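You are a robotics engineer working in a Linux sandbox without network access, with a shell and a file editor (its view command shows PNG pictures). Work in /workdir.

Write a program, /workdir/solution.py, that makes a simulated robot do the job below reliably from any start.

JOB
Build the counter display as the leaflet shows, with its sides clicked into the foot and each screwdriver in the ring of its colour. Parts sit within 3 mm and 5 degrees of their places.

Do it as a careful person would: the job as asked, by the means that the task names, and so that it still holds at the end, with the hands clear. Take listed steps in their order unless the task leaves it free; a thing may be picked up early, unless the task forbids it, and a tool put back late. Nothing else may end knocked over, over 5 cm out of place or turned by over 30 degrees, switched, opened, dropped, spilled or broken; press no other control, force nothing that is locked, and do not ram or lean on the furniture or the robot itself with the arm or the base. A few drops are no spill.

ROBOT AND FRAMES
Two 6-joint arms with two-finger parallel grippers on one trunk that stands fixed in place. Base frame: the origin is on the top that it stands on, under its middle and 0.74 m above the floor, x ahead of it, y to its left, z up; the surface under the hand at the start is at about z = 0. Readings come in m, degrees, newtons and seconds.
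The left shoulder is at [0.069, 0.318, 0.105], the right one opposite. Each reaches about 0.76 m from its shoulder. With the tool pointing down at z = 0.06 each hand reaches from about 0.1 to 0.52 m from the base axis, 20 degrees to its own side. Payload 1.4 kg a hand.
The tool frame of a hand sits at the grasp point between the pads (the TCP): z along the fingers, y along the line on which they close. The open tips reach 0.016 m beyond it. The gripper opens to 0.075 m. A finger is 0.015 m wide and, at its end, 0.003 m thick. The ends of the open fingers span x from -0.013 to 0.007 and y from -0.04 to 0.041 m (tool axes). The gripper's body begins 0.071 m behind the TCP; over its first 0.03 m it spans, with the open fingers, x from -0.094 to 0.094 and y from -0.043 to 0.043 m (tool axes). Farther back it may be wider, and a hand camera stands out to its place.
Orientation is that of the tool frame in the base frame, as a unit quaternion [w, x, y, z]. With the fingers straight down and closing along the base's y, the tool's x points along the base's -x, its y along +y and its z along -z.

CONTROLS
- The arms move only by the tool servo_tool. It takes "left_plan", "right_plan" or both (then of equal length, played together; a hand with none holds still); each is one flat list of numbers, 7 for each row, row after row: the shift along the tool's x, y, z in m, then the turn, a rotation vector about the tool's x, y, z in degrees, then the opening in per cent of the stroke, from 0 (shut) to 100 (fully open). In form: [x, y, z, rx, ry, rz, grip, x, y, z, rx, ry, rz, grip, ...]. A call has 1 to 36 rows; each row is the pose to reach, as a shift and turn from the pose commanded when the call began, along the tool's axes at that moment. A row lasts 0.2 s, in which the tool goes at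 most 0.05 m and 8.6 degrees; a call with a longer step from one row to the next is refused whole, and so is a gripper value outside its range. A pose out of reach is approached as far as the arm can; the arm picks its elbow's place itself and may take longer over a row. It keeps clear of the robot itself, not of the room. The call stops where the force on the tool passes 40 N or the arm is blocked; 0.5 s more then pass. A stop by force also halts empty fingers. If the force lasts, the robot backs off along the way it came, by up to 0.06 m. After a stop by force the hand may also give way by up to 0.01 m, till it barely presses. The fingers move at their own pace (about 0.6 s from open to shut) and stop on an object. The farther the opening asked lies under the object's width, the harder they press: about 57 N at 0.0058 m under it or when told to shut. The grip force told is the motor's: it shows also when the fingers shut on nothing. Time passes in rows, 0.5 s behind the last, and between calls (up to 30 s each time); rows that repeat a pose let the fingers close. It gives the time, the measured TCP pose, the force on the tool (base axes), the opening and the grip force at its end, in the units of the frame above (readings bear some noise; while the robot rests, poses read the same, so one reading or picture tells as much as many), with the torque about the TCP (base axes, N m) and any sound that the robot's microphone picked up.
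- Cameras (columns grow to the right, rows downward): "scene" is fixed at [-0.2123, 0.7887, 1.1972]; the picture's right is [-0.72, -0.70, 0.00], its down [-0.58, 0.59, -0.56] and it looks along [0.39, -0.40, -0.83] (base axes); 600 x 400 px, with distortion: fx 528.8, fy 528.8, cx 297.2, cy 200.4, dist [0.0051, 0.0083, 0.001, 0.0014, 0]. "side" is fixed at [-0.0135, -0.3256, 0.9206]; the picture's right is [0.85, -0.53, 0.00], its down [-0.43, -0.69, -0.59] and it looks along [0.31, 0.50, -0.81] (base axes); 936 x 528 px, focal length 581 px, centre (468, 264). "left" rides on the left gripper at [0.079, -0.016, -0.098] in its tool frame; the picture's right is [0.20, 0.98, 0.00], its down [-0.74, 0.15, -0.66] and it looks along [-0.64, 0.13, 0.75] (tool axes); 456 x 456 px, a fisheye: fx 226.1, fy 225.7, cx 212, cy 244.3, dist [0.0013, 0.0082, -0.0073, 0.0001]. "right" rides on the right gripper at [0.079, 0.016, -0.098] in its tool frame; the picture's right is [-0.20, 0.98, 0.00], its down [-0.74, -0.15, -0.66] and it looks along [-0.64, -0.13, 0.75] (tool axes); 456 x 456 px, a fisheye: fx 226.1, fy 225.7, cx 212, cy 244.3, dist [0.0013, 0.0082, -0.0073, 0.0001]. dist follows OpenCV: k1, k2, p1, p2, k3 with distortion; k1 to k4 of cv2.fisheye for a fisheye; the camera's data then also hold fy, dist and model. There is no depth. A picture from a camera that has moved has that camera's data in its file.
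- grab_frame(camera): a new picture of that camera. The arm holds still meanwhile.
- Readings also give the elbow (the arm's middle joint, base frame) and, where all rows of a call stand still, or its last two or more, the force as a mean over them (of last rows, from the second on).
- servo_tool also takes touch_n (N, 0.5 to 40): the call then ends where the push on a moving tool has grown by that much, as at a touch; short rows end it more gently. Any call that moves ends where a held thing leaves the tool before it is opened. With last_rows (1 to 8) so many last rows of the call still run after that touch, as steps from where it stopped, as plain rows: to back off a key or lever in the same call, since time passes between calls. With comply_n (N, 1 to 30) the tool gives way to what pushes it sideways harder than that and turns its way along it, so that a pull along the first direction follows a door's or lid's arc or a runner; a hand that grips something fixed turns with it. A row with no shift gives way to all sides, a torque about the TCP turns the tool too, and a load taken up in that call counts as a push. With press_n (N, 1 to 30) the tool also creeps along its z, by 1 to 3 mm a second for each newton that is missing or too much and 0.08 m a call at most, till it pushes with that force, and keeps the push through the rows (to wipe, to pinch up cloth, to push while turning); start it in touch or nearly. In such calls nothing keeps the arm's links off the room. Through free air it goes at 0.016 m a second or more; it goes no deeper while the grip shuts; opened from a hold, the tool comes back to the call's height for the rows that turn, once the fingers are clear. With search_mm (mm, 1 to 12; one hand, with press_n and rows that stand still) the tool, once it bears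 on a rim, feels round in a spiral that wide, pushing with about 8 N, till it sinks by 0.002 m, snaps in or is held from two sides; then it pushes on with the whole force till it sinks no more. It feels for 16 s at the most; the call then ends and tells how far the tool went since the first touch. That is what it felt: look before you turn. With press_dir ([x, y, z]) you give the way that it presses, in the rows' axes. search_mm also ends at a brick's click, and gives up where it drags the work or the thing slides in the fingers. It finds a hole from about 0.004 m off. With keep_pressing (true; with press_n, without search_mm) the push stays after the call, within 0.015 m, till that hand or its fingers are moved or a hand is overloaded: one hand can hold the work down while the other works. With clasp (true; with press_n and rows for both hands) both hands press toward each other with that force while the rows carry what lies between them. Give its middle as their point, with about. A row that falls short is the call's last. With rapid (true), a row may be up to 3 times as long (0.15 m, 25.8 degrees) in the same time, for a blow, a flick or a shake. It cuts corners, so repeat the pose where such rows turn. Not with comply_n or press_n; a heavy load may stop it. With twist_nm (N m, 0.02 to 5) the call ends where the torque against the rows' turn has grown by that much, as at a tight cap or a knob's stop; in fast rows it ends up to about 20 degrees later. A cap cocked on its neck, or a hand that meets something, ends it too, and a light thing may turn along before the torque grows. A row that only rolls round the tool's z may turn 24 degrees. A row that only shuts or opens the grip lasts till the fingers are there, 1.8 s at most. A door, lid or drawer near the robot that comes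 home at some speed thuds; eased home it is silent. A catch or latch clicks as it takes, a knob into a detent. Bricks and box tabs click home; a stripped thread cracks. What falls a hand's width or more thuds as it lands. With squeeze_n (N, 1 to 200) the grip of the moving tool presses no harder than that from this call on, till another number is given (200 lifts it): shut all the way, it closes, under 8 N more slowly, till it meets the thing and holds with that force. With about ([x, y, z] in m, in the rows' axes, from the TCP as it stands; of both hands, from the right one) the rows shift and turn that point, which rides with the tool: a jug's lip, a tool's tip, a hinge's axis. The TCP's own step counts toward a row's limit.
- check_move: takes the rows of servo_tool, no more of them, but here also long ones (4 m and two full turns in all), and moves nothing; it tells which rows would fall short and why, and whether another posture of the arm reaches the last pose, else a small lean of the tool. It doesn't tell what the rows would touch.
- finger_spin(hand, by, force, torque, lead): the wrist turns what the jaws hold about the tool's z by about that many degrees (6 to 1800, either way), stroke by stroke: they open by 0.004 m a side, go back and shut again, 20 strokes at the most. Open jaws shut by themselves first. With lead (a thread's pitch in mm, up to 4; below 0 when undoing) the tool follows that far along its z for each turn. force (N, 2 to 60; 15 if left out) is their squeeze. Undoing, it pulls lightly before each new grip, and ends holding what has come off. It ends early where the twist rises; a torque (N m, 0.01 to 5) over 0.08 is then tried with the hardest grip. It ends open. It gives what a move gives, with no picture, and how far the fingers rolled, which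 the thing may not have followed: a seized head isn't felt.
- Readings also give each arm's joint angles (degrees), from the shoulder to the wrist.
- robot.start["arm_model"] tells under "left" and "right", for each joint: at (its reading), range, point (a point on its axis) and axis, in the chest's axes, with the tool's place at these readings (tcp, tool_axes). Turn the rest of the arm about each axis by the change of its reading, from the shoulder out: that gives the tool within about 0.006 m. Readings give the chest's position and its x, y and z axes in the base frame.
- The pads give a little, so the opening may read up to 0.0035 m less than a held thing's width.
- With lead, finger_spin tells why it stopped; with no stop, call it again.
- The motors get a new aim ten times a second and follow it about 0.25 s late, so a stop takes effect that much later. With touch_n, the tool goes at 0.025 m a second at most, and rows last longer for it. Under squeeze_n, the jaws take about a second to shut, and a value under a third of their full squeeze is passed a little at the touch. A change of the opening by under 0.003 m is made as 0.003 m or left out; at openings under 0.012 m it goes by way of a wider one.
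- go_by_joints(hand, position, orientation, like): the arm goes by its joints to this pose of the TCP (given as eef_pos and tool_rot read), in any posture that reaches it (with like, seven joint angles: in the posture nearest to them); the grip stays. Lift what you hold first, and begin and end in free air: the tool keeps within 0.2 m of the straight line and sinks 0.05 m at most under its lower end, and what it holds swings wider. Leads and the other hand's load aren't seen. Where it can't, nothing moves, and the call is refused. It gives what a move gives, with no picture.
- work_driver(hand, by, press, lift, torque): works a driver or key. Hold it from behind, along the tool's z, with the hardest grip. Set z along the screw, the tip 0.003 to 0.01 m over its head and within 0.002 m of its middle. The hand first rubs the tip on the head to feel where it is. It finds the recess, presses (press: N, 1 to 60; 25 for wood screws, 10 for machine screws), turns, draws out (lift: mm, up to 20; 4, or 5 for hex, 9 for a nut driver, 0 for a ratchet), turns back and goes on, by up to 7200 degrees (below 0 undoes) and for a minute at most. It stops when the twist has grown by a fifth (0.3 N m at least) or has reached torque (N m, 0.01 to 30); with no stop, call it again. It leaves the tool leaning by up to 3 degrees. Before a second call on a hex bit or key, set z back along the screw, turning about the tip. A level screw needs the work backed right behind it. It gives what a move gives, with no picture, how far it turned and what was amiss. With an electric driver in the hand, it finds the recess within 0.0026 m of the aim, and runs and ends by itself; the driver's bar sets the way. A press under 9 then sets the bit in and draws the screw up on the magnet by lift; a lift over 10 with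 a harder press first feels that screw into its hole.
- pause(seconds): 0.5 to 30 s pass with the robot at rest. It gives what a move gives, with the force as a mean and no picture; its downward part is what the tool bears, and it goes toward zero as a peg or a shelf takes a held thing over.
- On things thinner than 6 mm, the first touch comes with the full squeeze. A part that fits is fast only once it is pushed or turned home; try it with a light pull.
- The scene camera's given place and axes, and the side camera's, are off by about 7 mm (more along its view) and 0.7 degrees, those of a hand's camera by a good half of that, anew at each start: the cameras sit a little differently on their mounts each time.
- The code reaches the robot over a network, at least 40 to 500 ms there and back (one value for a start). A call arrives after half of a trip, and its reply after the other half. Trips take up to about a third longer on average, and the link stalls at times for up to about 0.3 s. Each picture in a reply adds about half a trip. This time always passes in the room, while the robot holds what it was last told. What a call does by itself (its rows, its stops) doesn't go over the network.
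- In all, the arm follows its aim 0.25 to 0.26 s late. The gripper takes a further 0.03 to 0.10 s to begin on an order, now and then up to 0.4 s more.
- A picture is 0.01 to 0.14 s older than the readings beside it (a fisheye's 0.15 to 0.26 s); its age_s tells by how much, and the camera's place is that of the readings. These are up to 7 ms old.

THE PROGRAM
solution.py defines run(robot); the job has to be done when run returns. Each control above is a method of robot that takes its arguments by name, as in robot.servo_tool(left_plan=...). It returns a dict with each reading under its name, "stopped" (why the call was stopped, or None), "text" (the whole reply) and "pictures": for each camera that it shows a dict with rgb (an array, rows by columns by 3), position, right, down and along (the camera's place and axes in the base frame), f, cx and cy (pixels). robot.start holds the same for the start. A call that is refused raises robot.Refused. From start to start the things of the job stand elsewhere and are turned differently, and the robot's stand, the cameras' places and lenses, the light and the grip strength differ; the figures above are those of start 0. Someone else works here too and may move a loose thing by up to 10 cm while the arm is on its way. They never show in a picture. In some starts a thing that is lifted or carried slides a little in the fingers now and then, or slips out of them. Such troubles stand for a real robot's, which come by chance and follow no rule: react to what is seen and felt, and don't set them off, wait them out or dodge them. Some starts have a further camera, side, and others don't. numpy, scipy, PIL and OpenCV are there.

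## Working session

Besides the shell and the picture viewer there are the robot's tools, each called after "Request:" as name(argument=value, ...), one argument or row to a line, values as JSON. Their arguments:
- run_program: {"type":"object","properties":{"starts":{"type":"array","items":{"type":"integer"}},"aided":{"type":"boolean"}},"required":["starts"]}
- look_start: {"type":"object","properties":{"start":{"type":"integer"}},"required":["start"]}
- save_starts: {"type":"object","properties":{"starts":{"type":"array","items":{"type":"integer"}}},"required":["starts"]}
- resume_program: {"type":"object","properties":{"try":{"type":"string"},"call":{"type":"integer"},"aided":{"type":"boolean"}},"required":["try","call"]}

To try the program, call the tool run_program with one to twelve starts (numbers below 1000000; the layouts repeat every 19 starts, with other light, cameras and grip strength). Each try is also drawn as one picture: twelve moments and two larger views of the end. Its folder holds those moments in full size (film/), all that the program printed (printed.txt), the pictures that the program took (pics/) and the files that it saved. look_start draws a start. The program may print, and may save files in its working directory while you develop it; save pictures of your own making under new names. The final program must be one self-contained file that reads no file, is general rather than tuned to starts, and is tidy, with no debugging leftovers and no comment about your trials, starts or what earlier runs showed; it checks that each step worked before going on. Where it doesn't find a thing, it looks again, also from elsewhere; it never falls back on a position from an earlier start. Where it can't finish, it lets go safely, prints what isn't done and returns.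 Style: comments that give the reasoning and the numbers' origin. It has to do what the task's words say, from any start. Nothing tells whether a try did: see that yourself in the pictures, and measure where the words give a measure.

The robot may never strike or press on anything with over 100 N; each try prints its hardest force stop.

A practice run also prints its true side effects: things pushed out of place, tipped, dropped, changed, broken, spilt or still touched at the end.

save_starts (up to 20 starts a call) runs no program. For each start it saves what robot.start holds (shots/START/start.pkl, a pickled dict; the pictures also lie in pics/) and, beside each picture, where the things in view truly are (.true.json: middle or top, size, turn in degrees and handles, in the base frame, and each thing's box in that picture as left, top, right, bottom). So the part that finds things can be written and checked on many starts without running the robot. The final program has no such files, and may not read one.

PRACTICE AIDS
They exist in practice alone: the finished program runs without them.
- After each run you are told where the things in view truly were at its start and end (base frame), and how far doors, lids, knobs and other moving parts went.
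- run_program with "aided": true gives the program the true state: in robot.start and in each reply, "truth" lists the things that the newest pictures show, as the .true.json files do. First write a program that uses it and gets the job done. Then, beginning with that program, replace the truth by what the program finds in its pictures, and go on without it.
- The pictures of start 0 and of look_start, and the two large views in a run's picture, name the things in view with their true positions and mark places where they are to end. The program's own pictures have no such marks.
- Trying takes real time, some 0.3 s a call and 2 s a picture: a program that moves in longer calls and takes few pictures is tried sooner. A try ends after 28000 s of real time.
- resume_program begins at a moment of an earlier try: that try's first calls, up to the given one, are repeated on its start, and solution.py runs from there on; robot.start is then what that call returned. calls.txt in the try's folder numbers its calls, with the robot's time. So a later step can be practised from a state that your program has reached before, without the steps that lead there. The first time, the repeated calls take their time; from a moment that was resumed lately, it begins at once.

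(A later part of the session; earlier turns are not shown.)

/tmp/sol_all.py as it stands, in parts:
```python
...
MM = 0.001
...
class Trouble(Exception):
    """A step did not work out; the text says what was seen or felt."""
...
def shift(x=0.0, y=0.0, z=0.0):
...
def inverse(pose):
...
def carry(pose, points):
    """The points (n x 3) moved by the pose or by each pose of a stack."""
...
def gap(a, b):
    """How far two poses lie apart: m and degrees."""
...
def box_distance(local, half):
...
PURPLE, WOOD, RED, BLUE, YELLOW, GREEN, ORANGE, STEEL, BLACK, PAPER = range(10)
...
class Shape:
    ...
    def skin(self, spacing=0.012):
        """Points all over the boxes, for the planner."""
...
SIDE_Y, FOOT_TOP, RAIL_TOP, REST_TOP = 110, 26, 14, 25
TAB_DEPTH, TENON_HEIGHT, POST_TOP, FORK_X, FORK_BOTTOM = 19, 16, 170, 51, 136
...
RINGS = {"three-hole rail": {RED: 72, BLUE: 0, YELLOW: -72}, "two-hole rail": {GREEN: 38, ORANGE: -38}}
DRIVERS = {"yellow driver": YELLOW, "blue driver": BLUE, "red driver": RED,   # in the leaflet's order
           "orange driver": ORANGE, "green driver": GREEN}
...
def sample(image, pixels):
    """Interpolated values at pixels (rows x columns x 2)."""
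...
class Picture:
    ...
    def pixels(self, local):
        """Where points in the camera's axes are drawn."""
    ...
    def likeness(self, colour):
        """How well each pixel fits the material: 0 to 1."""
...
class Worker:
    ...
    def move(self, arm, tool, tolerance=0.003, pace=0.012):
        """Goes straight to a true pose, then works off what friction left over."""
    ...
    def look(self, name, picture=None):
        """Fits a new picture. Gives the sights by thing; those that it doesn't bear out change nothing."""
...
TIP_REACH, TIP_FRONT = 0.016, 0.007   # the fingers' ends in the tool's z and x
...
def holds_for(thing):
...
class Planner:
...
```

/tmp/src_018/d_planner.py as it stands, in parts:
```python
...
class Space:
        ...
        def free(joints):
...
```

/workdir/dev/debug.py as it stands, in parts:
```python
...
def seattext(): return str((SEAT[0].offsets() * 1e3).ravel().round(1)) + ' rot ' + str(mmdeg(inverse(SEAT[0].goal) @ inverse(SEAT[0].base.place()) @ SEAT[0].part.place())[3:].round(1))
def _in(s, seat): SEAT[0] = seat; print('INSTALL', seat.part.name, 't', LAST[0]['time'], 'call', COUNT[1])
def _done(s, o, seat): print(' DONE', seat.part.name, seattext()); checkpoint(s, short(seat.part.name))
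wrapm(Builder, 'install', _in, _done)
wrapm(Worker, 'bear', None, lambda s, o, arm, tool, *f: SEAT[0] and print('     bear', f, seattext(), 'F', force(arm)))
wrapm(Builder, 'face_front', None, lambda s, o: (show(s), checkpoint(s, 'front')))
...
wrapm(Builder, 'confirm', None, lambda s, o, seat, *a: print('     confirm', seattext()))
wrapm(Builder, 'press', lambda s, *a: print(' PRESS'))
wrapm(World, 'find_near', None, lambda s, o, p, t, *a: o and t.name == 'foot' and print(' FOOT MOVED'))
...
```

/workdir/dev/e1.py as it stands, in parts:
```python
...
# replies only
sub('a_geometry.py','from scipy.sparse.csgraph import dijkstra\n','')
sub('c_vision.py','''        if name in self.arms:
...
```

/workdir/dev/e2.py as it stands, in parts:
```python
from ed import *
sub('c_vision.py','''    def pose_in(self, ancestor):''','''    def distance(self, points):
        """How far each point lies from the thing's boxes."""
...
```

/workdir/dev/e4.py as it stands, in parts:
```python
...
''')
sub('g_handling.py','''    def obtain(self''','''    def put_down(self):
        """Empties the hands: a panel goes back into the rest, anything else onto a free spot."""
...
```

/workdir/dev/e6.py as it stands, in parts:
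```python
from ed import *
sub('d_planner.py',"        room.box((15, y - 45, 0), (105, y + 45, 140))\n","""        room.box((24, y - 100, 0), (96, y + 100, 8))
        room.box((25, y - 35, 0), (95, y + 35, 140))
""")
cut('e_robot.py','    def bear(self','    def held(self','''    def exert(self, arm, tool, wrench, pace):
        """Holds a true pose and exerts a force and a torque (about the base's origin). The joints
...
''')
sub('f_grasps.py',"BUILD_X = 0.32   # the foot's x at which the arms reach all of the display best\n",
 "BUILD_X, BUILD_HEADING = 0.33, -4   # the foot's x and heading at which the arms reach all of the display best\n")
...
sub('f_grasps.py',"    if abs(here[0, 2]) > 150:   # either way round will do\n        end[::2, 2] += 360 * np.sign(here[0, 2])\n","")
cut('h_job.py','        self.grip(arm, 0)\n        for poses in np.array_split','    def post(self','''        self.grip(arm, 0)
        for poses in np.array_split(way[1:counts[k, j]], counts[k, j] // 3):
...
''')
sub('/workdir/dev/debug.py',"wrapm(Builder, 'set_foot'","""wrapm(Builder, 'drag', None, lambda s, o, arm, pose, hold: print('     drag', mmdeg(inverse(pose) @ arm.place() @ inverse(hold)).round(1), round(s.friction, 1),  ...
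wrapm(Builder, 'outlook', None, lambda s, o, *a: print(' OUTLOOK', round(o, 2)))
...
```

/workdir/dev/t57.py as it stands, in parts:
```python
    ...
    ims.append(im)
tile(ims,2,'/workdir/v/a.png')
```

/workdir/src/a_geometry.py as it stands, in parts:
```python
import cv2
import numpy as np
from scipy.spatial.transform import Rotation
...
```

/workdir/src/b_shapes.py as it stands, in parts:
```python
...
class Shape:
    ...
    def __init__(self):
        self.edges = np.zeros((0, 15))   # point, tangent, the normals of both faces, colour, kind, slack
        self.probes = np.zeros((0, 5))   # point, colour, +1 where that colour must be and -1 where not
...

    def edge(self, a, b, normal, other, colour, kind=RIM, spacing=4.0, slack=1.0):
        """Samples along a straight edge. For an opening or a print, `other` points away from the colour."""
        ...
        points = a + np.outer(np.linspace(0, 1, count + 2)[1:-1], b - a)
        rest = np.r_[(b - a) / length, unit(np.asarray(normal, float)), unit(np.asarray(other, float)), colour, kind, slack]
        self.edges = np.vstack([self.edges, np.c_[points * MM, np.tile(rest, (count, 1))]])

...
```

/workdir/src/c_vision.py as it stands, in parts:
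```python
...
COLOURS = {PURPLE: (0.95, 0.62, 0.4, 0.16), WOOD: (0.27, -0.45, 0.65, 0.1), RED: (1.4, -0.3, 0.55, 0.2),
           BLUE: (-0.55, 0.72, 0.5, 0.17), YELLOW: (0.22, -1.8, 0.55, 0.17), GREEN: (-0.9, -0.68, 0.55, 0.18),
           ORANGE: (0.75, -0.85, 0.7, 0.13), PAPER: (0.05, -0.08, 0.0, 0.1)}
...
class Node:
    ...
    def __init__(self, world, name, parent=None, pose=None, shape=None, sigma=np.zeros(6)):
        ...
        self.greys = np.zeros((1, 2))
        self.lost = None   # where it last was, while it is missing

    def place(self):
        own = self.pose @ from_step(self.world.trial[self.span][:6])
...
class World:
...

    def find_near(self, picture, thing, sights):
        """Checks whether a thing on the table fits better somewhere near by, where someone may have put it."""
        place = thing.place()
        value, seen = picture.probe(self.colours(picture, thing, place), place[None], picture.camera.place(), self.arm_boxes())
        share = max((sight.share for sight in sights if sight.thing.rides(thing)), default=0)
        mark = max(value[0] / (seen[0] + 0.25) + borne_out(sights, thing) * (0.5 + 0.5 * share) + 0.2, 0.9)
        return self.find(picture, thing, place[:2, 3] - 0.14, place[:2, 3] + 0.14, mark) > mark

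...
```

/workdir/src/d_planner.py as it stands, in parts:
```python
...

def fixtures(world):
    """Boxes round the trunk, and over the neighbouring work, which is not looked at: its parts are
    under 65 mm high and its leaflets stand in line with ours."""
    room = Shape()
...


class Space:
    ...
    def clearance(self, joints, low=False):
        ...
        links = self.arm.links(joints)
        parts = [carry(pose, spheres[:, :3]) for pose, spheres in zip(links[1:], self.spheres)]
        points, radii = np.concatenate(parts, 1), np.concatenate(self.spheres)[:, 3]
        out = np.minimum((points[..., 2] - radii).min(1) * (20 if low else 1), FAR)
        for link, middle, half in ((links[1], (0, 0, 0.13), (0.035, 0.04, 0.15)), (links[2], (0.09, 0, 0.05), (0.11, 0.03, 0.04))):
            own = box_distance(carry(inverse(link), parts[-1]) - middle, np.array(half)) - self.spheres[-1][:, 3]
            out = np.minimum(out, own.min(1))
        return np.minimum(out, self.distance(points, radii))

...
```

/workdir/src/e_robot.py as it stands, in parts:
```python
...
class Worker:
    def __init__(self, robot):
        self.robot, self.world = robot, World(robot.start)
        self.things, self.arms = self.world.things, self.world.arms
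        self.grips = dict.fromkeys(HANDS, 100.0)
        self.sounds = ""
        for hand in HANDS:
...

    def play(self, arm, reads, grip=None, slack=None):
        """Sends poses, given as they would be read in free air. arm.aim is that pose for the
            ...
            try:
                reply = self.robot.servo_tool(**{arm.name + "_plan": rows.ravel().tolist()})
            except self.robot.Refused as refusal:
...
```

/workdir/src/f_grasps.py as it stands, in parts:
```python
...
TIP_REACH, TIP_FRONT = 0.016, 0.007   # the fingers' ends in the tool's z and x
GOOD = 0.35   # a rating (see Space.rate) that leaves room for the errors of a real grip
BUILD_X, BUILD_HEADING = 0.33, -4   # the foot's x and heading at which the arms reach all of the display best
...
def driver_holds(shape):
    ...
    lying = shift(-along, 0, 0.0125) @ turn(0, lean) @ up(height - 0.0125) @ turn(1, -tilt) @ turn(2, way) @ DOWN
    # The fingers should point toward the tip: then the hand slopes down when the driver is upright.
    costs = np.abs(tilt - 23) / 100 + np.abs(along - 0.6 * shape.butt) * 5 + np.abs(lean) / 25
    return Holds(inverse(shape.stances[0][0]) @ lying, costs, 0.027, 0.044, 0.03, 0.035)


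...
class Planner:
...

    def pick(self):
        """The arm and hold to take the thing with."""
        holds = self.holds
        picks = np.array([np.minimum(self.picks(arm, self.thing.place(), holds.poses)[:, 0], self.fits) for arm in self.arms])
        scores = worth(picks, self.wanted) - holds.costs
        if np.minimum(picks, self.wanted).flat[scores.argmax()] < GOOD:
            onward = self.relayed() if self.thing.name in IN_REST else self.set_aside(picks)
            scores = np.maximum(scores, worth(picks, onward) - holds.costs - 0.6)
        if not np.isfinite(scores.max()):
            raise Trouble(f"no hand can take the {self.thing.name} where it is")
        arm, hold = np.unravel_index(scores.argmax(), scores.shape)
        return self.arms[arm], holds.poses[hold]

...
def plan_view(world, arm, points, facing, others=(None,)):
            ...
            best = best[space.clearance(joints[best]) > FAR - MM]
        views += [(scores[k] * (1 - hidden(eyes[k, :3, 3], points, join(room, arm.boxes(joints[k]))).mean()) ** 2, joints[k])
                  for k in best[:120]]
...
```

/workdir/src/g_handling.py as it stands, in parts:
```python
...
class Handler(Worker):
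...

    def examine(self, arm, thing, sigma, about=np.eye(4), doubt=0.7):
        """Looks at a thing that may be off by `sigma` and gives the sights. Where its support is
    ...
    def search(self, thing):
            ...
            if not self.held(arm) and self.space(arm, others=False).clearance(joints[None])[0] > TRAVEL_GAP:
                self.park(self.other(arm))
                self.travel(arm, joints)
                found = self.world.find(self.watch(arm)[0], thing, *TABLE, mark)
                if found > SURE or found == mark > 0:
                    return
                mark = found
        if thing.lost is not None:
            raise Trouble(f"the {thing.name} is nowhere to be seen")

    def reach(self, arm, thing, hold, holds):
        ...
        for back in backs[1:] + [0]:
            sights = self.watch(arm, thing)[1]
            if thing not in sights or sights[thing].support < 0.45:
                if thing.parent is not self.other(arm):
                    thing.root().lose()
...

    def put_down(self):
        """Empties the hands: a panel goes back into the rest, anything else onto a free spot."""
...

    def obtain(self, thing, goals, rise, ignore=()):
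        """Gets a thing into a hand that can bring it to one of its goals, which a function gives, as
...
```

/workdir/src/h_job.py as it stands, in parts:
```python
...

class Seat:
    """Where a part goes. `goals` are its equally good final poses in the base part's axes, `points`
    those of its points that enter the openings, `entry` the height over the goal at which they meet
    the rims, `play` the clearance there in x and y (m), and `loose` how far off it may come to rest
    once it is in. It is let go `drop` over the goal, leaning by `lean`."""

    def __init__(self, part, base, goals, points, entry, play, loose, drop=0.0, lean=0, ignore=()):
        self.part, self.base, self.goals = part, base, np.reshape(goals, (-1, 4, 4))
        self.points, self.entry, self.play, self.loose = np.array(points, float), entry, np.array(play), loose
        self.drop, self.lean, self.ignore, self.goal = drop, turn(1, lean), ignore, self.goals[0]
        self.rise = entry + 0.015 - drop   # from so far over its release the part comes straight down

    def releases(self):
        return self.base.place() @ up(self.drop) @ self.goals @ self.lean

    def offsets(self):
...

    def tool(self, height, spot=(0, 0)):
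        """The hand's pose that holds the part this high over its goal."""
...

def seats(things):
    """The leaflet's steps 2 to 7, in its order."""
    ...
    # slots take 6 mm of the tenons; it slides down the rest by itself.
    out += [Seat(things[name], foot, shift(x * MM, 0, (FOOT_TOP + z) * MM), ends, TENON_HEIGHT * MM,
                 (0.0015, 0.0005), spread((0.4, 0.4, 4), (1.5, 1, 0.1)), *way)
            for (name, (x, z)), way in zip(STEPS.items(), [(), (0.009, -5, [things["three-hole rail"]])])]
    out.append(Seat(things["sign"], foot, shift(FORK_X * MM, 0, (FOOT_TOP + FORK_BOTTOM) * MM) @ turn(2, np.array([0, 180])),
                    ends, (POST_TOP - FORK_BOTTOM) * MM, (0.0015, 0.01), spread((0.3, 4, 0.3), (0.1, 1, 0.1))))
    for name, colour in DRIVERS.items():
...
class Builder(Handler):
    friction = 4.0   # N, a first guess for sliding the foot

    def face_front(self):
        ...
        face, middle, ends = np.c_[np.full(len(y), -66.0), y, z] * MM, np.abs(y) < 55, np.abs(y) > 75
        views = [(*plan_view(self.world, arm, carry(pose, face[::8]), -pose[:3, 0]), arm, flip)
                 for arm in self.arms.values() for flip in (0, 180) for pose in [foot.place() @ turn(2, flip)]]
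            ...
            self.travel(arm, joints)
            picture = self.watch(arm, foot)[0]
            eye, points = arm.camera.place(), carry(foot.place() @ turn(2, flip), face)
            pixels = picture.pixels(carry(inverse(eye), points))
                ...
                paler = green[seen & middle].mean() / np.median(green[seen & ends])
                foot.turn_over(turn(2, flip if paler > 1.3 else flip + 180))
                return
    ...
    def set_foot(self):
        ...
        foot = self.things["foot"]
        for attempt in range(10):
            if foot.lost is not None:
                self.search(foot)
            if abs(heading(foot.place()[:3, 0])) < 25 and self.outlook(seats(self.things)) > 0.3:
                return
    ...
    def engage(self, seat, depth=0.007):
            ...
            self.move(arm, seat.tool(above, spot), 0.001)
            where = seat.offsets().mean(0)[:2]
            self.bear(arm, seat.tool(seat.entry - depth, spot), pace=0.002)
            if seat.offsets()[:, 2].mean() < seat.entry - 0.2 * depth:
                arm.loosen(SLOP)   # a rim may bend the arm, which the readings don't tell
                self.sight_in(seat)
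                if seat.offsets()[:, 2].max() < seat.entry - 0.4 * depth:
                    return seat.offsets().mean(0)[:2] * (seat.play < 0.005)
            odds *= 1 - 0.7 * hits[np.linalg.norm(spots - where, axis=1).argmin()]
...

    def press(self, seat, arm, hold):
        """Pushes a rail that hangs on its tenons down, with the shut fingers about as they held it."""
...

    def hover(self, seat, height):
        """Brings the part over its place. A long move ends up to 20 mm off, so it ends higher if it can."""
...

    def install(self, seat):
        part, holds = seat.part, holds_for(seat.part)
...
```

```bash
cd /workdir/dev; python3 - <<'E'
from ed import *
# unused slack column
sub('b_shapes.py','''np.zeros((0, 15))   # point, tangent, the normals of both faces, colour, kind, slack''','''np.zeros((0, 14))   # point, tangent, the normals of both faces, colour, kind''')
sub('b_shapes.py','kind=RIM, spacing=4.0, slack=1.0):','kind=RIM, spacing=4.0):')
sub('b_shapes.py','colour, kind, slack]','colour, kind]')
# colours as a second witness
sub('c_vision.py','''    def find_near(self, picture, thing, sights):
        """Checks whether a thing on the table fits better somewhere near by, where someone may have put it."""
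        place = thing.place()
        value, seen = picture.probe(self.colours(picture, thing, place), place[None], picture.camera.place(), self.arm_boxes())
        share = max((sight.share for sight in sights if sight.thing.rides(thing)), default=0)
        mark = max(value[0] / (seen[0] + 0.25) + borne_out(sights, thing) * (0.5 + 0.5 * share) + 0.2, 0.9)
''','''    def colour_score(self, picture, thing):
        """How well the picture's colours bear a thing out where it is thought to be: up to 0.8."""
        place = thing.place()
        value, seen = picture.probe(self.colours(picture, thing, place), place[None], picture.camera.place(), self.arm_boxes())
        return value[0] / (seen[0] + 0.25)

    def find_near(self, picture, thing, sights):
        """Checks whether a thing on the table fits better somewhere near by, where someone may have put it."""
        place = thing.place()
        share = max((sight.share for sight in sights if sight.thing.rides(thing)), default=0)
        mark = max(self.colour_score(picture, thing) + borne_out(sights, thing) * (0.5 + 0.5 * share) + 0.2, 0.9)
''')
sub('c_vision.py','''        self.lost = None   # where it last was, while it is missing
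''','''        self.lost = None   # where it last was, while it is missing
        self.tried = []    # the arms and holds with which it was reached for
''')
# self clearance
cut('d_planner.py','''        for link, middle, half in ((links[1]''','''        return np.minimum(out, self.distance(points, radii))''','''        hand = np.vstack([self.spheres[-1], FLANKS])
        for link, (middle, half) in zip(links, OWN_LINKS):
            own = box_distance(carry(inverse(link) @ links[-1], hand[:, :3]) - middle, half) - hand[:, 3]
            out = np.minimum(out, own.min(1))
''')
sub('d_planner.py','''

def fixtures(world):''','''# Turret, upper arm and forearm as boxes (middle, half size). The robot keeps the hand's flanks farther
# from them than their size needs; check_move refuses about where these two spheres would touch.
OWN_LINKS = np.array([[(5, 0, -35), (45, 42, 70)], [(0, 0, 130), (35, 40, 150)], [(90, 0, 50), (110, 30, 40)]]) * MM
FLANKS = np.array([(-20, -87, -60, 18), (-20, 87, -60, 18)]) * MM


def fixtures(world):''')
sub('d_planner.py','''        parts = [carry(pose, spheres[:, :3]) for pose, spheres in zip(links[1:], self.spheres)]
        points, radii = np.concatenate(parts, 1), np.concatenate(self.spheres)[:, 3]
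''','''        points = np.concatenate([carry(pose, spheres[:, :3]) for pose, spheres in zip(links[1:], self.spheres)], 1)
        radii = np.concatenate(self.spheres)[:, 3]
''')
# end-on holds
sub('f_grasps.py','''    # The fingers should point toward the tip: then the hand slopes down when the driver is upright.
    costs = np.abs(tilt - 23) / 100 + np.abs(along - 0.6 * shape.butt) * 5 + np.abs(lean) / 25
    return Holds(inverse(shape.stances[0][0]) @ lying, costs, 0.027, 0.044, 0.03, 0.035)
''','''    poses = inverse(shape.stances[0][0]) @ lying
    # The fingers should point toward the tip, so that the hand slopes down when the driver is
    # upright, and the handle should not hide the shaft from the hand's camera.
    eyes = carry(poses, LENS)
    covered = np.clip(0.0125 * eyes[:, 2] / (eyes[:, 0] - 0.0125) / shape.shaft, 0, 1)
    costs = np.abs(tilt - 23) / 100 + np.abs(along - 0.6 * shape.butt) * 5 + np.abs(lean) / 25 + 0.5 * covered ** 2
    return Holds(poses, costs, 0.027, 0.044, 0.03, 0.035)
''')
sub('f_grasps.py','''GOOD = 0.35''','''LENS = (0.079, 0, -0.098)             # the hand's camera in the tool's axes
GOOD = 0.35''')
cut('f_grasps.py','''    def pick(self):''','''        if not np.isfinite(scores.max()):
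            raise Trouble(f"no hand can take''','''    def pick(self):
        """The arm and hold to take the thing with. Holds like those tried before come last."""
        holds, costs = self.holds, np.tile(self.holds.costs, (len(self.arms), 1))
        for arm, hold in self.thing.tried:
            far, turned = gap(hold, holds.poses)
            costs[self.arms.index(arm)] += 0.6 * np.exp(-(far / 0.03) ** 2 - (turned / 15) ** 2)
        picks = np.array([np.minimum(self.picks(arm, self.thing.place(), holds.poses)[:, 0], self.fits) for arm in self.arms])
        scores = worth(picks, self.wanted) - costs
        if self.thing.tried or np.minimum(picks, self.wanted).flat[scores.argmax()] < GOOD:
            onward = self.relayed() if self.thing.name in IN_REST else self.set_aside(picks)
            scores = np.maximum(scores, worth(picks, onward) - costs - 0.6)
''')
sub('f_grasps.py','''arm.boxes(joints[k]))).mean()) ** 2, joints[k])''','''arm.boxes(joints[k]))).mean()) ** 4, joints[k])''')
# reach
sub('g_handling.py','''            sights = self.watch(arm, thing)[1]
            if thing not in sights or sights[thing].support < 0.45:
''','''            picture, sights = self.watch(arm, thing)
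            if borne_out(sights.values(), thing) < 0.45 and self.world.colour_score(picture, thing) < 0.4:
''')
sub('g_handling.py','''        self.park(self.other(arm))
        if self.reach(arm, thing, hold, planner.holds):
            self.clamp(arm, thing, hold)
            self.move(arm, up(planner.holds.lift) @ arm.place(), 0.006, pace=0.006)
            self.inspect(arm)
''','''        self.park(self.other(arm))
        thing.tried.append((arm, hold))
        if self.reach(arm, thing, hold, planner.holds):
            self.clamp(arm, thing, hold)
            self.move(arm, up(planner.holds.lift) @ arm.place(), 0.006, pace=0.006)
            self.inspect(arm)
        else:
            thing.tried.pop()
''')
cut('g_handling.py','''    def put_down(self):''','''    def obtain(self''','')
E
cat > t60.py <<'E'
from lib import *
import re
# colour scores at the looks of a reach, true and shifted
for run in ('024_start18','024_start2','024_start7'):
    L=open(rundir(run)+'/log.txt').read().split('\n'); w=None
    for i,l in enumerate(L):
        m=re.match(r' PICK (.*) (left|right) at',l)
        if not m: continue
        ks=[int(x.split()[1]) for x in L[i+1:i+4] if x.startswith('  look')][:2]; out=[]
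        for k in ks:
            w,name,pic=load_look(run,k,w); pic,s=w.look(name,pic); t=w.things[m.group(1)]
            c=w.world.colour_score(pic,t); sv=w.world.save(); o=[]
            for d in (shift(y=.008),shift(x=.008),shift(z=.012),shift(.02,.02)):
                t.pose=t.pose@d; o.append(round(float(w.world.colour_score(pic,t)),2)); w.world.restore(sv)
            out.append((k,round(float(borne_out(s.values(),t)),2),round(float(c),2),o))
        print(run[4:],m.group(1),*out)
E
python3 t60.py
```

```text
start18 three-hole rail (13, 0.92, 0.78, [0.19, 0.1, -0.36, -0.66]) (14, 0.96, 0.78, [0.17, 0.08, -0.47, -0.65])
start18 first side (37, 0.91, 0.06, [-0.2, 0.06, 0.06, -0.72]) (38, 0.8, 0.12, [-0.21, 0.13, 0.08, -0.67])
start18 second side (48, 0.85, 0.08, [-0.15, 0.07, 0.05, 0.11]) (49, 0.81, 0.13, [-0.22, 0.13, 0.14, 0.23])
start18 three-hole rail (67, 0.93, 0.79, [0.2, 0.08, -0.27, -0.65]) (68, 0.96, 0.78, [0.17, 0.07, -0.53, -0.65])
start18 two-hole rail (79, 0.99, 0.71, [0.15, 0.06, 0.47, -0.62]) (80, 0.97, 0.62, [0.17, 0.01, 0.36, -0.62])
start18 two-hole rail (86, 0.98, 0.8, [0.21, 0.15, 0.07, -0.66]) (87, 0.98, 0.76, [0.26, 0.06, -0.06, -0.65])
start18 sign (97, 0.82, 0.45, [0.55, -0.82, -0.19, -0.8]) (98, 0.76, 0.28, [0.47, -0.87, -0.28, -0.79])
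start18 sign (114, 0.76, 0.02, [-0.01, -0.8, -0.05, -0.8]) (115, 0.77, 0.04, [0.02, -0.85, 0.11, -0.8])
start18 yellow driver (127, 0.73, 0.51, [-0.15, 0.68, 0.17, -0.96]) (128, 0.72, 0.51, [-0.15, 0.7, 0.17, -1.0])
start18 yellow driver (132, 0.64, 0.52, [-0.15, 0.61, 0.16, -1.02]) (133, 0.4, -0.25, [-0.53, -0.21, -0.41, -0.94])
start18 yellow driver (135, 0.67, 0.52, [-0.15, 0.52, 0.15, -1.0]) (136, 0.44, -0.09, [-0.47, -0.2, -0.32, -0.92])
start18 yellow driver (138, 0.68, 0.51, [-0.16, 0.63, 0.16, -1.05]) (139, 0.38, -0.28, [-0.53, -0.4, -0.39, -0.9])
start18 yellow driver (141, 0.68, 0.52, [-0.14, 0.59, 0.17, -1.0]) (142, 0.7, 0.52, [-0.14, 0.59, 0.17, -1.01])
start18 yellow driver (145, 0.64, 0.49, [-0.17, 0.52, 0.16, -1.02]) (146, 0.44, -0.02, [-0.47, -0.17, -0.28, -0.92])
start2 first side (23, 0.88, 0.06, [-0.15, 0.07, 0.06, -0.7]) (24, 0.81, 0.13, [-0.06, 0.13, 0.09, -0.59])
start2 second side (43, 0.0, -0.18, [-0.16, -0.23, -0.24, -0.33]) (44, 0.87, -0.05, [0.23, 0.24, 0.0, 0.26])
start2 second side (45, 0.84, 0.06, [-0.17, 0.06, 0.05, -0.25]) (46, 0.8, 0.13, [-0.13, 0.12, 0.13, -0.25])
start2 three-hole rail (56, 0.92, 0.65, [0.07, 0.11, 0.54, -0.6]) (57, 0.93, 0.56, [0.01, 0.05, 0.54, -0.52])
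start2 two-hole rail (69, 0.98, 0.8, [0.2, 0.04, 0.48, -0.61]) (70, 0.97, 0.79, [0.17, 0.02, 0.33, -0.62])
start2 sign (80, 0.96, -0.2, [-0.23, 0.01, 0.21, -0.8]) (81, 0.8, -0.17, [-0.39, -0.33, 0.21, -0.12])
start2 yellow driver (132, 0.79, 0.53, [-0.14, 0.73, 0.3, -1.05]) (133, 0.79, 0.53, [-0.15, 0.78, 0.29, -1.05])
start2 blue driver (144, 0.93, 0.53, [-0.1, 0.8, 0.43, -1.05]) (145, 0.94, 0.53, [-0.07, 0.8, 0.44, -1.05])
start2 red driver (159, 0.79, 0.43, [-0.27, 0.78, 0.16, -1.02]) (160, 0.82, 0.45, [-0.27, 0.79, 0.16, -1.0])
start2 orange driver (171, 0.83, 0.69, [-0.05, 0.74, 0.75, -0.72]) (172, 0.79, 0.42, [-0.29, 0.47, 0.49, -0.59])
start2 orange driver (177, 0.9, 0.39, [-0.07, 0.45, 0.05, -0.67]) (178, 0.88, 0.41, [-0.07, 0.45, 0.1, -0.68])
start2 green driver (193, 0.93, 0.8, [-0.09, 0.8, 0.6, -0.5]) (194, 0.93, 0.8, [0.0, 0.8, 0.6, -0.5])
start2 green driver (199, 0.73, 0.23, [-0.47, 0.77, -0.1, -1.02]) (200, 0.73, 0.17, [-0.46, 0.63, -0.28, -1.0])
start7 first side (13, 0.94, 0.06, [-0.19, 0.06, 0.05, -0.71]) (14, 0.9, 0.17, [-0.11, 0.09, 0.09, -0.67])
start7 second side (24, 0.98, 0.06, [-0.19, 0.06, 0.06, 0.12]) (25, 0.95, 0.13, [-0.14, 0.13, 0.07, 0.27])
start7 three-hole rail (35, 0.97, 0.75, [0.17, 0.14, -0.21, -0.61]) (36, 0.99, 0.77, [0.18, 0.06, -0.43, -0.59])
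start7 two-hole rail (46, 1.0, 0.78, [0.14, 0.12, 0.42, -0.61]) (47, 0.95, 0.78, [0.15, 0.11, 0.45, -0.6])
start7 sign (57, 0.98, 0.25, [0.25, -0.8, 0.28, -0.74]) (58, 0.98, -0.38, [-0.35, -0.77, 0.1, -0.71])
start7 yellow driver (76, 0.8, 0.62, [-0.27, 0.6, 0.4, -1.0]) (77, 0.83, 0.67, [-0.17, 0.57, 0.4, -1.05])
start7 blue driver (87, 0.98, 0.53, [-0.11, 0.8, 0.43, -1.05]) (88, 0.97, 0.53, [-0.12, 0.8, 0.43, -1.05])
start7 blue driver (95, 0.95, 0.8, [0.06, 0.79, 0.48, -0.52]) (96, 0.86, 0.79, [0.09, 0.8, 0.48, -0.48])
start7 red driver (106, 0.96, 0.69, [-0.26, 0.68, 0.44, -1.07]) (107, 0.96, 0.71, [-0.23, 0.68, 0.47, -1.09])
start7 orange driver (118, 0.89, 0.21, [-0.15, 0.24, -0.04, -0.48]) (119, 0.93, 0.21, [-0.15, 0.23, -0.06, -0.48])
start7 green driver (137, 0.87, 0.8, [-0.08, 0.8, 0.53, -0.54]) (138, 0.93, 0.8, [-0.07, 0.8, 0.53, -0.43])
```

```bash
cd /workdir/dev; cat > t61.py <<'E'
from lib import *
ims=[];w=None
for k in (132,133,139):
    w,name,pic=load_look('024_start18',k,w); pic,s=w.look(name,pic); t=w.things['yellow driver']
    im=draw(pic,s.values(),3)[::-1,::-1]; ims.append(im[480:1020,480:1000])
    l=cv2.resize(pic.likeness(YELLOW),None,fx=3,fy=3)[::-1,::-1][480:1020,480:1000]; ims.append(np.repeat((l*255).astype('uint8')[...,None],3,2))
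    px=pic.pixels(carry(inverse(pic.camera.place())@t.place(),np.array([[.012,0,.03],[.012,0,.06],[.012,0,.08]])))
    print(sample(pic.rgb,px[None])[0],sample(pic.chroma,px[None])[0])
tile([ims[i] for i in (0,2,4,1,3,5)],3,'/workdir/v/a.png')
E
python3 t61.py
```

```text
[[149.07 114.39  30.04]
 [150.38 115.19  26.69]
 [166.21 128.47  31.58]] [[ 0.24 -1.21]
 [ 0.24 -1.33]
 [ 0.24 -1.29]]
[[124.8   97.51  34.93]
 [ 86.25  67.25  28.5 ]
 [107.    82.44  23.56]] [[ 0.22 -0.92]
 [ 0.22 -0.74]
 [ 0.24 -1.11]]
[[143.37 110.62  41.21]
 [ 97.87  76.67  34.35]
 [124.62  94.9   31.  ]] [[ 0.23 -0.9 ]
 [ 0.22 -0.71]
 [ 0.24 -1.01]]
```

View /workdir/v/a.png

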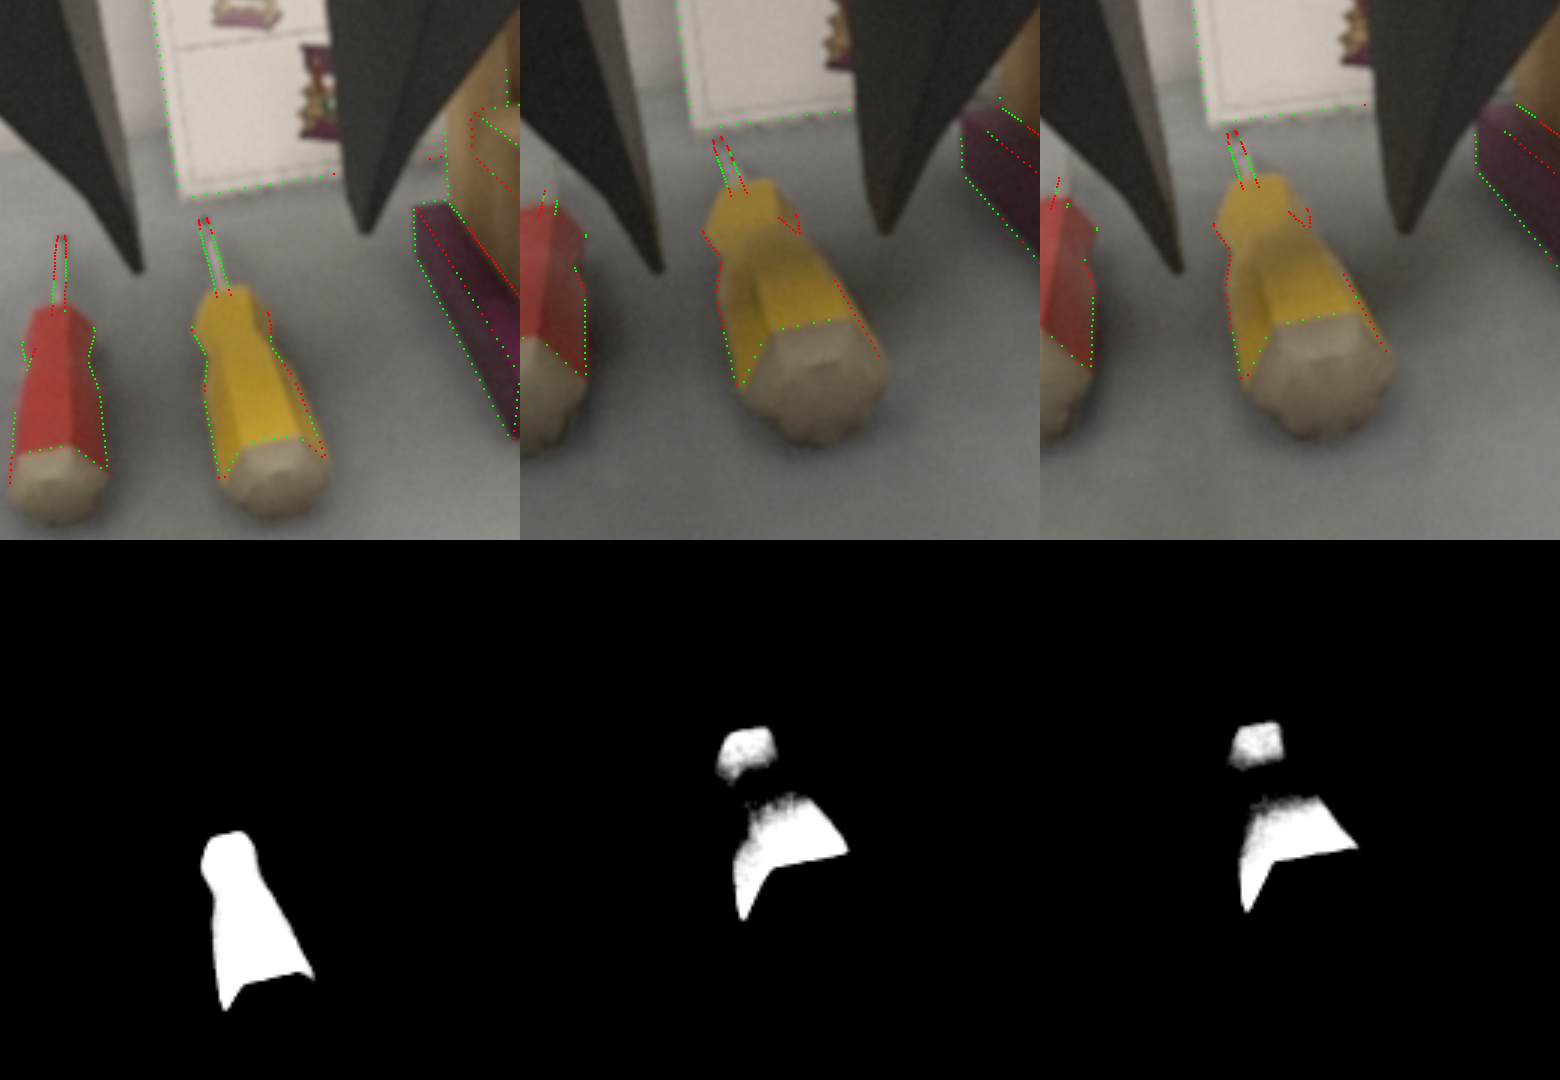

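```bash
cd /workdir/dev; python3 - <<'E'
from ed import *
cut('c_vision.py','''    def colour_score(self''','''        return self.find(picture, thing, place[:2, 3] - 0.14''','''    def find_near(self, picture, thing, sights):
        """Checks whether a thing on the table fits better somewhere near by, where someone may have put it."""
        place = thing.place()
        value, seen = picture.probe(self.colours(picture, thing, place), place[None], picture.camera.place(), self.arm_boxes())
        share = max((sight.share for sight in sights if sight.thing.rides(thing)), default=0)
        mark = max(value[0] / (seen[0] + 0.25) + borne_out(sights, thing) * (0.5 + 0.5 * share) + 0.2, 0.9)
''')
sub('c_vision.py','YELLOW: (0.22, -1.8, 0.55, 0.17)','YELLOW: (0.25, -1.8, 0.47, 0.17)')
sub('g_handling.py','''            picture, sights = self.watch(arm, thing)
            if borne_out(sights.values(), thing) < 0.45 and self.world.colour_score(picture, thing) < 0.4:
''','''            if borne_out(self.watch(arm, thing)[1].values(), thing) < 0.3:
''')
# touch option for the last resort
sub('e_robot.py','def play(self, arm, reads, grip=None, slack=None):','def play(self, arm, reads, grip=None, slack=None, **options):')
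sub('e_robot.py','''rows.ravel().tolist()})''','''rows.ravel().tolist()}, **options)''')
sub('g_handling.py','''    def examine(self, arm''','''    def viewpoints(self, *targets):
        """Brings the empty hands, the best view first, to where they see one of the targets (points
        and the direction that they face). Yields the arm and the target's number each time."""
        views = [(*plan_view(self.world, arm, *target), arm, k)
                 for arm in self.arms.values() if not self.held(arm) for k, target in enumerate(targets)]
        for score, joints, arm, k in sorted(views, key=lambda view: -view[0]):
            if score > 0:
                self.park(self.other(arm))
                self.travel(arm, joints)
                yield arm, k

    def examine(self, arm''')

H='h_job.py'
cut(H,'class Seat:','    def releases(self):','''class Seat:
    """Where a part goes. `goals` are its equally good final poses in the base part's axes, `points`
    those of its points that enter the openings, `entry` the height over the goal at which they meet
    the rims, `play` the clearance there in x and y (m), and `loose` how far off it may come to rest
    once it is in. It is let go `drop` over the goal, leaning by `lean`; the hand may brush `ignore`."""

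    def __init__(self, part, base, goals, points, entry, play, loose, drop=0.0, lean=0, ignore=()):
        self.part, self.base, self.goals = part, base, np.reshape(goals, (-1, 4, 4))
        self.points, self.entry, self.play, self.loose = np.array(points, float), entry, np.array(play), loose
        self.drop, self.lean, self.ignore, self.goal = drop, turn(1, lean), ignore, self.goals[0]
        self.rise = entry + 0.015 - drop   # from so far over its release the part comes straight down
        self.arm = self.hold = None        # the hand that let it go, and how that held it
        self.misses, self.done = 0, False

''')
sub(H,'''    def tool(self, height, spot=(0, 0)):''','''    def astray(self):
        """Whether the part is too far off: the job allows 3 mm, less what a picture may be wrong by."""
        return np.abs(self.offsets()).max() > 0.0022

    def tool(self, height, spot=(0, 0)):''')
cut(H,'def seats(things):','''    out += [Seat(things[name], foot, shift(x * MM''','''ENDS = [(0, -SIDE_Y * MM, 0), (0, SIDE_Y * MM, 0)]


def side_seat(side, base, goal):
    return Seat(side, base, goal, [(0, 0, -TAB_DEPTH * MM)], TAB_DEPTH * MM, (0.0025, 0.0005), spread(1, 1))


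def rest_seat(panel, rest):
    """A panel's own slot in the rest."""
    if panel.name != "sign":
        return side_seat(panel, rest, IN_REST[panel.name])
    goal = IN_REST["sign"]
    return Seat(panel, rest, goal @ turn(2, np.array([0, 180])), ENDS, REST_TOP * MM - goal[2, 3], (0.003, 0.001), spread(2, 2))


def seats(things):
    """The leaflet's steps 2 to 7, in its order."""
    foot = things["foot"]
    out = [side_seat(things[name], foot, shift(0, y * MM, FOOT_TOP * MM))
           for name, y in (("first side", SIDE_Y), ("second side", -SIDE_Y))]
    # For the rear finger to clear the upper rail, the lower one leans forward. At 8 degrees its
    # slots take up to 9 mm of the tenons; it is let go at 6 and slides down the rest by itself.
''')
sub(H,'(FOOT_TOP + z) * MM), ends,','(FOOT_TOP + z) * MM), ENDS,')
sub(H,'(0.009, -5, [things','(0.01, -8, [things')
sub(H,'''                    ends, (POST_TOP''','''                    ENDS, (POST_TOP''')
cut(H,'''        views = [(*plan_view(self.world, arm, carry(pose, face[::8])''','''            picture = self.watch(arm, foot)[0]''','''        flips = (0, 180)
        for arm, k in self.viewpoints(*((carry(pose, face[::8]), -pose[:3, 0]) for pose in foot.place() @ turn(2, flips))):
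''')
sub(H,'carry(foot.place() @ turn(2, flip), face)','carry(foot.place() @ turn(2, flips[k]), face)')
sub(H,'turn(2, flip if paler > 1.3 else flip + 180)','turn(2, flips[k] + 180 * (paler < 1.3))')
sub(H,'''            where = seat.offsets().mean(0)[:2]
            self.bear(arm, seat.tool(seat.entry - depth, spot), pace=0.002)
            if seat.offsets()[:, 2].mean() < seat.entry - 0.2 * depth:
                arm.loosen(SLOP)   # a rim may bend the arm, which the readings don't tell
''','''            where = seat.offsets().mean(0)[:2]
            for force in (0,) if seat.drop else (0, 4):   # just inside, friction may hold it
                self.bear(arm, seat.tool(seat.entry - depth, spot), force, pace=0.002)
                if seat.offsets()[:, 2].mean() > seat.entry - 0.2 * depth:
                    break
                arm.loosen(SLOP)   # a rim may bend the arm, which the readings don't tell
''')
cut(H,'    def press(self, seat, arm, hold):','    def hover(self','''    def release(self, seat):
        """Lets the part go and draws the fingers off it."""
        part, arm = seat.part, seat.part.parent
        seat.arm, seat.hold, rear = arm, inverse(part.pose), part.place() @ shift(0.02, 0, 0.006)
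        self.grip(arm, arm.width + (0.005 if seat.drop else 0.014))
        part.reset(seat.base, seat.goal, seat.loose)
        if seat.drop:   # more lean, about the rear finger's tip, frees it from between the rails
            self.bear(arm, rear @ shift(0.001) @ turn(1, -5) @ inverse(rear) @ arm.place())
        self.move(arm, arm.place() @ shift(z=-holds_for(part).back), 0.005, pace=0.008)

    def press(self, seat, force):
        """A rail that tips as it is let go wedges on its tenons. The shut fingers, turned as they
        held it, push on its highest part: the edge, beyond the 20 mm tenons, levers it free."""
        slope = (inverse(seat.base.place() @ seat.goal) @ seat.part.place())[2, :2]
        x, y = np.clip(slope * [1, 4], [-0.015, -0.06], [0.015, 0.06])
        tips = shift(*-seat.hold[:3, 3]) @ seat.hold @ shift(z=-TIP_REACH)

        def tool(height):
            return seat.base.place() @ seat.goal @ shift(x, y, height + RAIL_TOP * MM) @ seat.lean @ tips

        self.move(seat.arm, tool(0.035))
        self.grip(seat.arm, 0)
        self.move(seat.arm, tool(0.02), 0.001, pace=0.006)
        self.bear(seat.arm, tool(0), force)
        self.bear(seat.arm, tool(0.035))
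        self.grip(seat.arm, 0.04)

    def confirm(self, seat):
        """Looks at a part that has been let go: with the other hand, which has the better view,
        then with the one that held it, then from elsewhere."""
        part, front = seat.part, unit(seat.base.place()[:3, :3] @ [-1, 0, 1])
        part.reset(seat.base, seat.goal, seat.loose)
        elsewhere = (arm for arm, _ in self.viewpoints((carry(part.place(), part.shape.skin(0.1)), front)))
        for arm in itertools.chain([self.other(seat.arm), seat.arm], elsewhere):
            if borne_out(self.examine(arm, part, spread((3, 3, 7), 3)), part) > 0.45:
                return
        seat.done = False
        part.lose(fallen=True)
        raise Trouble(f"the {part.name} is not in its place")

''')
cut(H,'    def install(self, seat):',None,'''    def insert(self, seat):
        """Fetches the part and lowers it into its openings. Gives the place that let it in."""
        seat.goal = seat.goals[self.obtain(seat.part, seat.releases, seat.rise, seat.ignore)]
        self.park(self.other(seat.part.parent))
        self.hover(seat, seat.entry + 0.018)
        self.post(seat)
        self.sight_in(seat)
        self.sounds = ""
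        seat.misses += 1
        spot = self.engage(seat)
        self.sink(seat, spot)
        seat.misses = 0
        return spot

    def install(self, seat):
        part = seat.part
        if seat.misses > 1 and part.name not in IN_REST:   # another hold may show it better
            seat.misses = 0
            self.put_down()
        if part.parent is not seat.base or (part.name == "sign" and seat.astray()):
            spot = self.insert(seat)
            if part.name == "sign":
                self.centre(seat, spot)
            elif part.name in IN_REST:
                self.click(seat, spot)
            self.release(seat)
        self.confirm(seat)
        for force in (6, 10, 14):
            if part.name in RINGS and seat.offsets()[:, 2].max() > 0.002:
                self.press(seat, force)
                self.confirm(seat)
        # A clicked side or a hanging driver can't be partly in place.
        if part.name in (*RINGS, "sign") and seat.astray():
            raise Trouble(f"the {part.name} sits {np.abs(seat.offsets()).max() / MM:.1f} mm off its place")
        if part.name not in DRIVERS:   # its fit holds it more exactly than a picture tells
            along = seat.offsets()[:, 1].mean() * (part.name == "sign")
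            part.reset(seat.base, shift(y=along) @ seat.goal, spread(0.2, 0.1))
        seat.done = True

    def put_down(self):
        """Empties the hands: a panel goes back into the rest, anything else onto a free spot."""
        for thing in filter(None, map(self.held, self.arms.values())):
            if thing.name in IN_REST:
                seat = rest_seat(thing, self.things["rest"])
                self.insert(seat)
                self.release(seat)
            else:
                self.lay_down(thing, Planner(self.world, thing, thing.place()[None], 0).spot(), holds_for(thing))

    def review(self):
        """Looks over the finished display, as a later step may have knocked a driver out."""
        foot = self.things["foot"]
        points = np.vstack([carry(part.place(), part.shape.skin(0.1)) for part in self.world.members(foot)])
        drivers = [seat for seat in self.seats if seat.part.name in DRIVERS]
        unseen = drivers
        for arm, _ in self.viewpoints((points[::4], unit(foot.place()[:3, :3] @ [-1, 0, 1]))):
            sights = self.watch(arm, foot)[1].values()
            unseen = [seat for seat in unseen if borne_out(sights, seat.part) < 0.45]
            if not unseen:
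                break
        for seat in unseen:
            self.install(seat)

    def insist(self, step, *arguments):
        """Does a step, and begins it anew from wherever things are if something goes wrong. Gives
        whether it was done."""
        for attempt in range(8):
            try:
                if attempt:
                    self.recover()
                step(*arguments)
                return True
            except (Trouble, ValueError) as trouble:   # a ValueError is a fit without a solution
                print(f"{step.__name__}: {trouble}")
        return False

    def withdraw(self):
        """Takes the hands away. What no place could be found for is lowered till it touches."""
        for arm in self.arms.values():
            thing = self.held(arm)
            if thing:
                with contextlib.suppress(Trouble):
                    self.play(arm, between(arm.aim, up(0.02 - arm.aim[2, 3]) @ arm.aim, np.linspace(0, 1, 26)), touch_n=4)
                self.grip(arm, STROKE)
                thing.attach(None)
                self.recover()
            self.park(arm)

    def build(self):
        steps = [(self.survey,), (self.face_front,), (self.set_foot,), *((self.install, seat) for seat in self.seats), (self.review,)]
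        finished = all(self.insist(*step) for step in steps)
        self.insist(self.put_down)
        self.insist(self.withdraw)
        if finished:
            print("The display is built.")
        else:
            print("Not done:", ", ".join(seat.part.name for seat in self.seats if not seat.done) or "the last look over it")


def run(robot):
    Builder(robot).build()
''')
sub(H,'''    friction = 4.0   # N, a first guess for sliding the foot
''','''    def __init__(self, robot):
        super().__init__(robot)
        self.seats = seats(self.things)
        self.friction = 4.0   # N, a first guess for sliding the foot
''')
sub(H,'self.outlook(seats(self.things))','self.outlook(self.seats)')
sub(H,'for attempt in range(10):','for _ in range(10):')
sub('a_geometry.py','import cv2\n','import contextlib\nimport itertools\n\nimport cv2\n')
sub('/workdir/dev/debug.py',"wrapm(Builder, 'press', lambda s, *a: print(' PRESS'))","wrapm(Builder, 'press', lambda s, *a: print(' PRESS', a[1]))\nwrapm(Builder, 'review', lambda s: print(' REVIEW'))\nwrapm(Builder, 'release', lambda s, seat: checkpoint(s, short(seat.part.name) + '_in'))")
sub('/workdir/dev/debug.py',"def _in(s, seat): SEAT[0] = seat;","wrapm(Builder, 'insert', lambda s, seat: SEAT.__setitem__(0, seat))\ndef _in(s, seat): SEAT[0] = seat;")
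sub('/workdir/dev/debug.py',"SEAT[0] and print('     bear'","SEAT[0] and SEAT[0].part.pose is not None and print('     bear'")
E
cat t23.py; cat x0.py
```

```text
from t9 import *
class Sim(Builder):
    """moves without a robot: checks routes and views"""
    def travel(s,arm,joints):
        t0=time.time();way=s.space(arm).route(arm.read_joints,joints);s.tr=max(s.tr,time.time()-t0)
        arm.follow(link_poses(arm.base,joints)[-1]);arm.aim=arm.read
    def jump(s,arm,tool): arm.follow(link_poses(arm.base,s.posture(arm,tool))[-1])
    def take(s,thing,planner):
        arm,hold=planner.pick();s.park(s.other(arm));arm.width=planner.holds.opening
        s.go(arm,thing.place()@hold@shift(z=-planner.holds.back));s.jump(arm,up(planner.holds.lift)@thing.place()@hold)
        thing.reset(arm,inverse(hold),spread(.1,.1));arm.width=planner.holds.width;s.out+=arm.name[0]+('~' if thing.name in DRIVERS and abs(hold[0,1])>.1 else '')
    def hand_over(s,thing,planner):
        g=thing.parent;t=s.other(g);q,hold=planner.meeting(g,t);s.park(t);s.travel(g,q);t.width=.032
        s.go(t,thing.place()@hold@shift(z=-.06));s.jump(t,thing.place()@hold);thing.reset(t,inverse(hold),spread(.1,.1));t.width=.005;g.width=.032
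        s.jump(g,g.place()@shift(z=-.08));s.park(g);s.out+='>'+t.name[0]
    def lay_down(s,thing,spot,holds):
        arm=thing.parent;tool=spot@inverse(thing.pose);s.go(arm,up(holds.lift)@tool);thing.reset(None,spot,spread(.1,.1));arm.width=holds.opening;s.jump(arm,tool@shift(z=-holds.back));s.out+='_'
    def install(s,seat):
        part,holds,rise=seat.part,holds_for(seat.part),seat.entry+.015;s.out+=' '+part.name[:3]+':'
        upper=[s.things['three-hole rail']] if seat.drop else []
        try:
            G=seat.base.place()@up(seat.drop)@seat.goals@seat.lean
            seat.goal=seat.goals[s.obtain(part,lambda:G,rise-seat.drop,upper)];arm=part.parent;h=s.other(arm)
            s.out+='%.1f'%Planner(s.world,part,G,rise-seat.drop,upper).places(arm,inverse(part.pose)[None]).max()
            s.park(h);s.go(arm,seat.tool(rise+.005));s.post(seat)
            eye=h.camera.place()[:3,3];rim=carry(seat.base.place()@up(seat.entry)@seat.goal,seat.points).mean(0);d=eye-rim
            s.out+='(%d,a%d,e%d)'%(np.linalg.norm(d)*100,np.degrees(np.arccos(abs(unit(d*[1,1,0])@unit(arm.place()[:3,1]*[1,1,0])))),np.degrees(np.arcsin(unit(d)[2])))
            s.jump(arm,seat.tool(seat.drop)@shift(z=-holds.back));arm.width+=.014
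        except Trouble as e:
            s.out+='FAIL(%s)'%e
            for k,a in s.arms.items(): a.follow(link_poses(a.base,PARK[k])[-1])
        part.reset(seat.base,seat.goal,spread(.1,.1))
def sim(s,jitter=0):
    w=truth_world(s);w.__class__=Sim;w.out='';w.tr=0;t0=time.time()
    for seat in seats(w.things): w.install(seat)
    print(s,w.out,'route %.0fs all %.0fs'%(w.tr,time.time()-t0),flush=True)
if __name__=='__main__':
    for s in map(int,sys.argv[1:]): sim(s)
```

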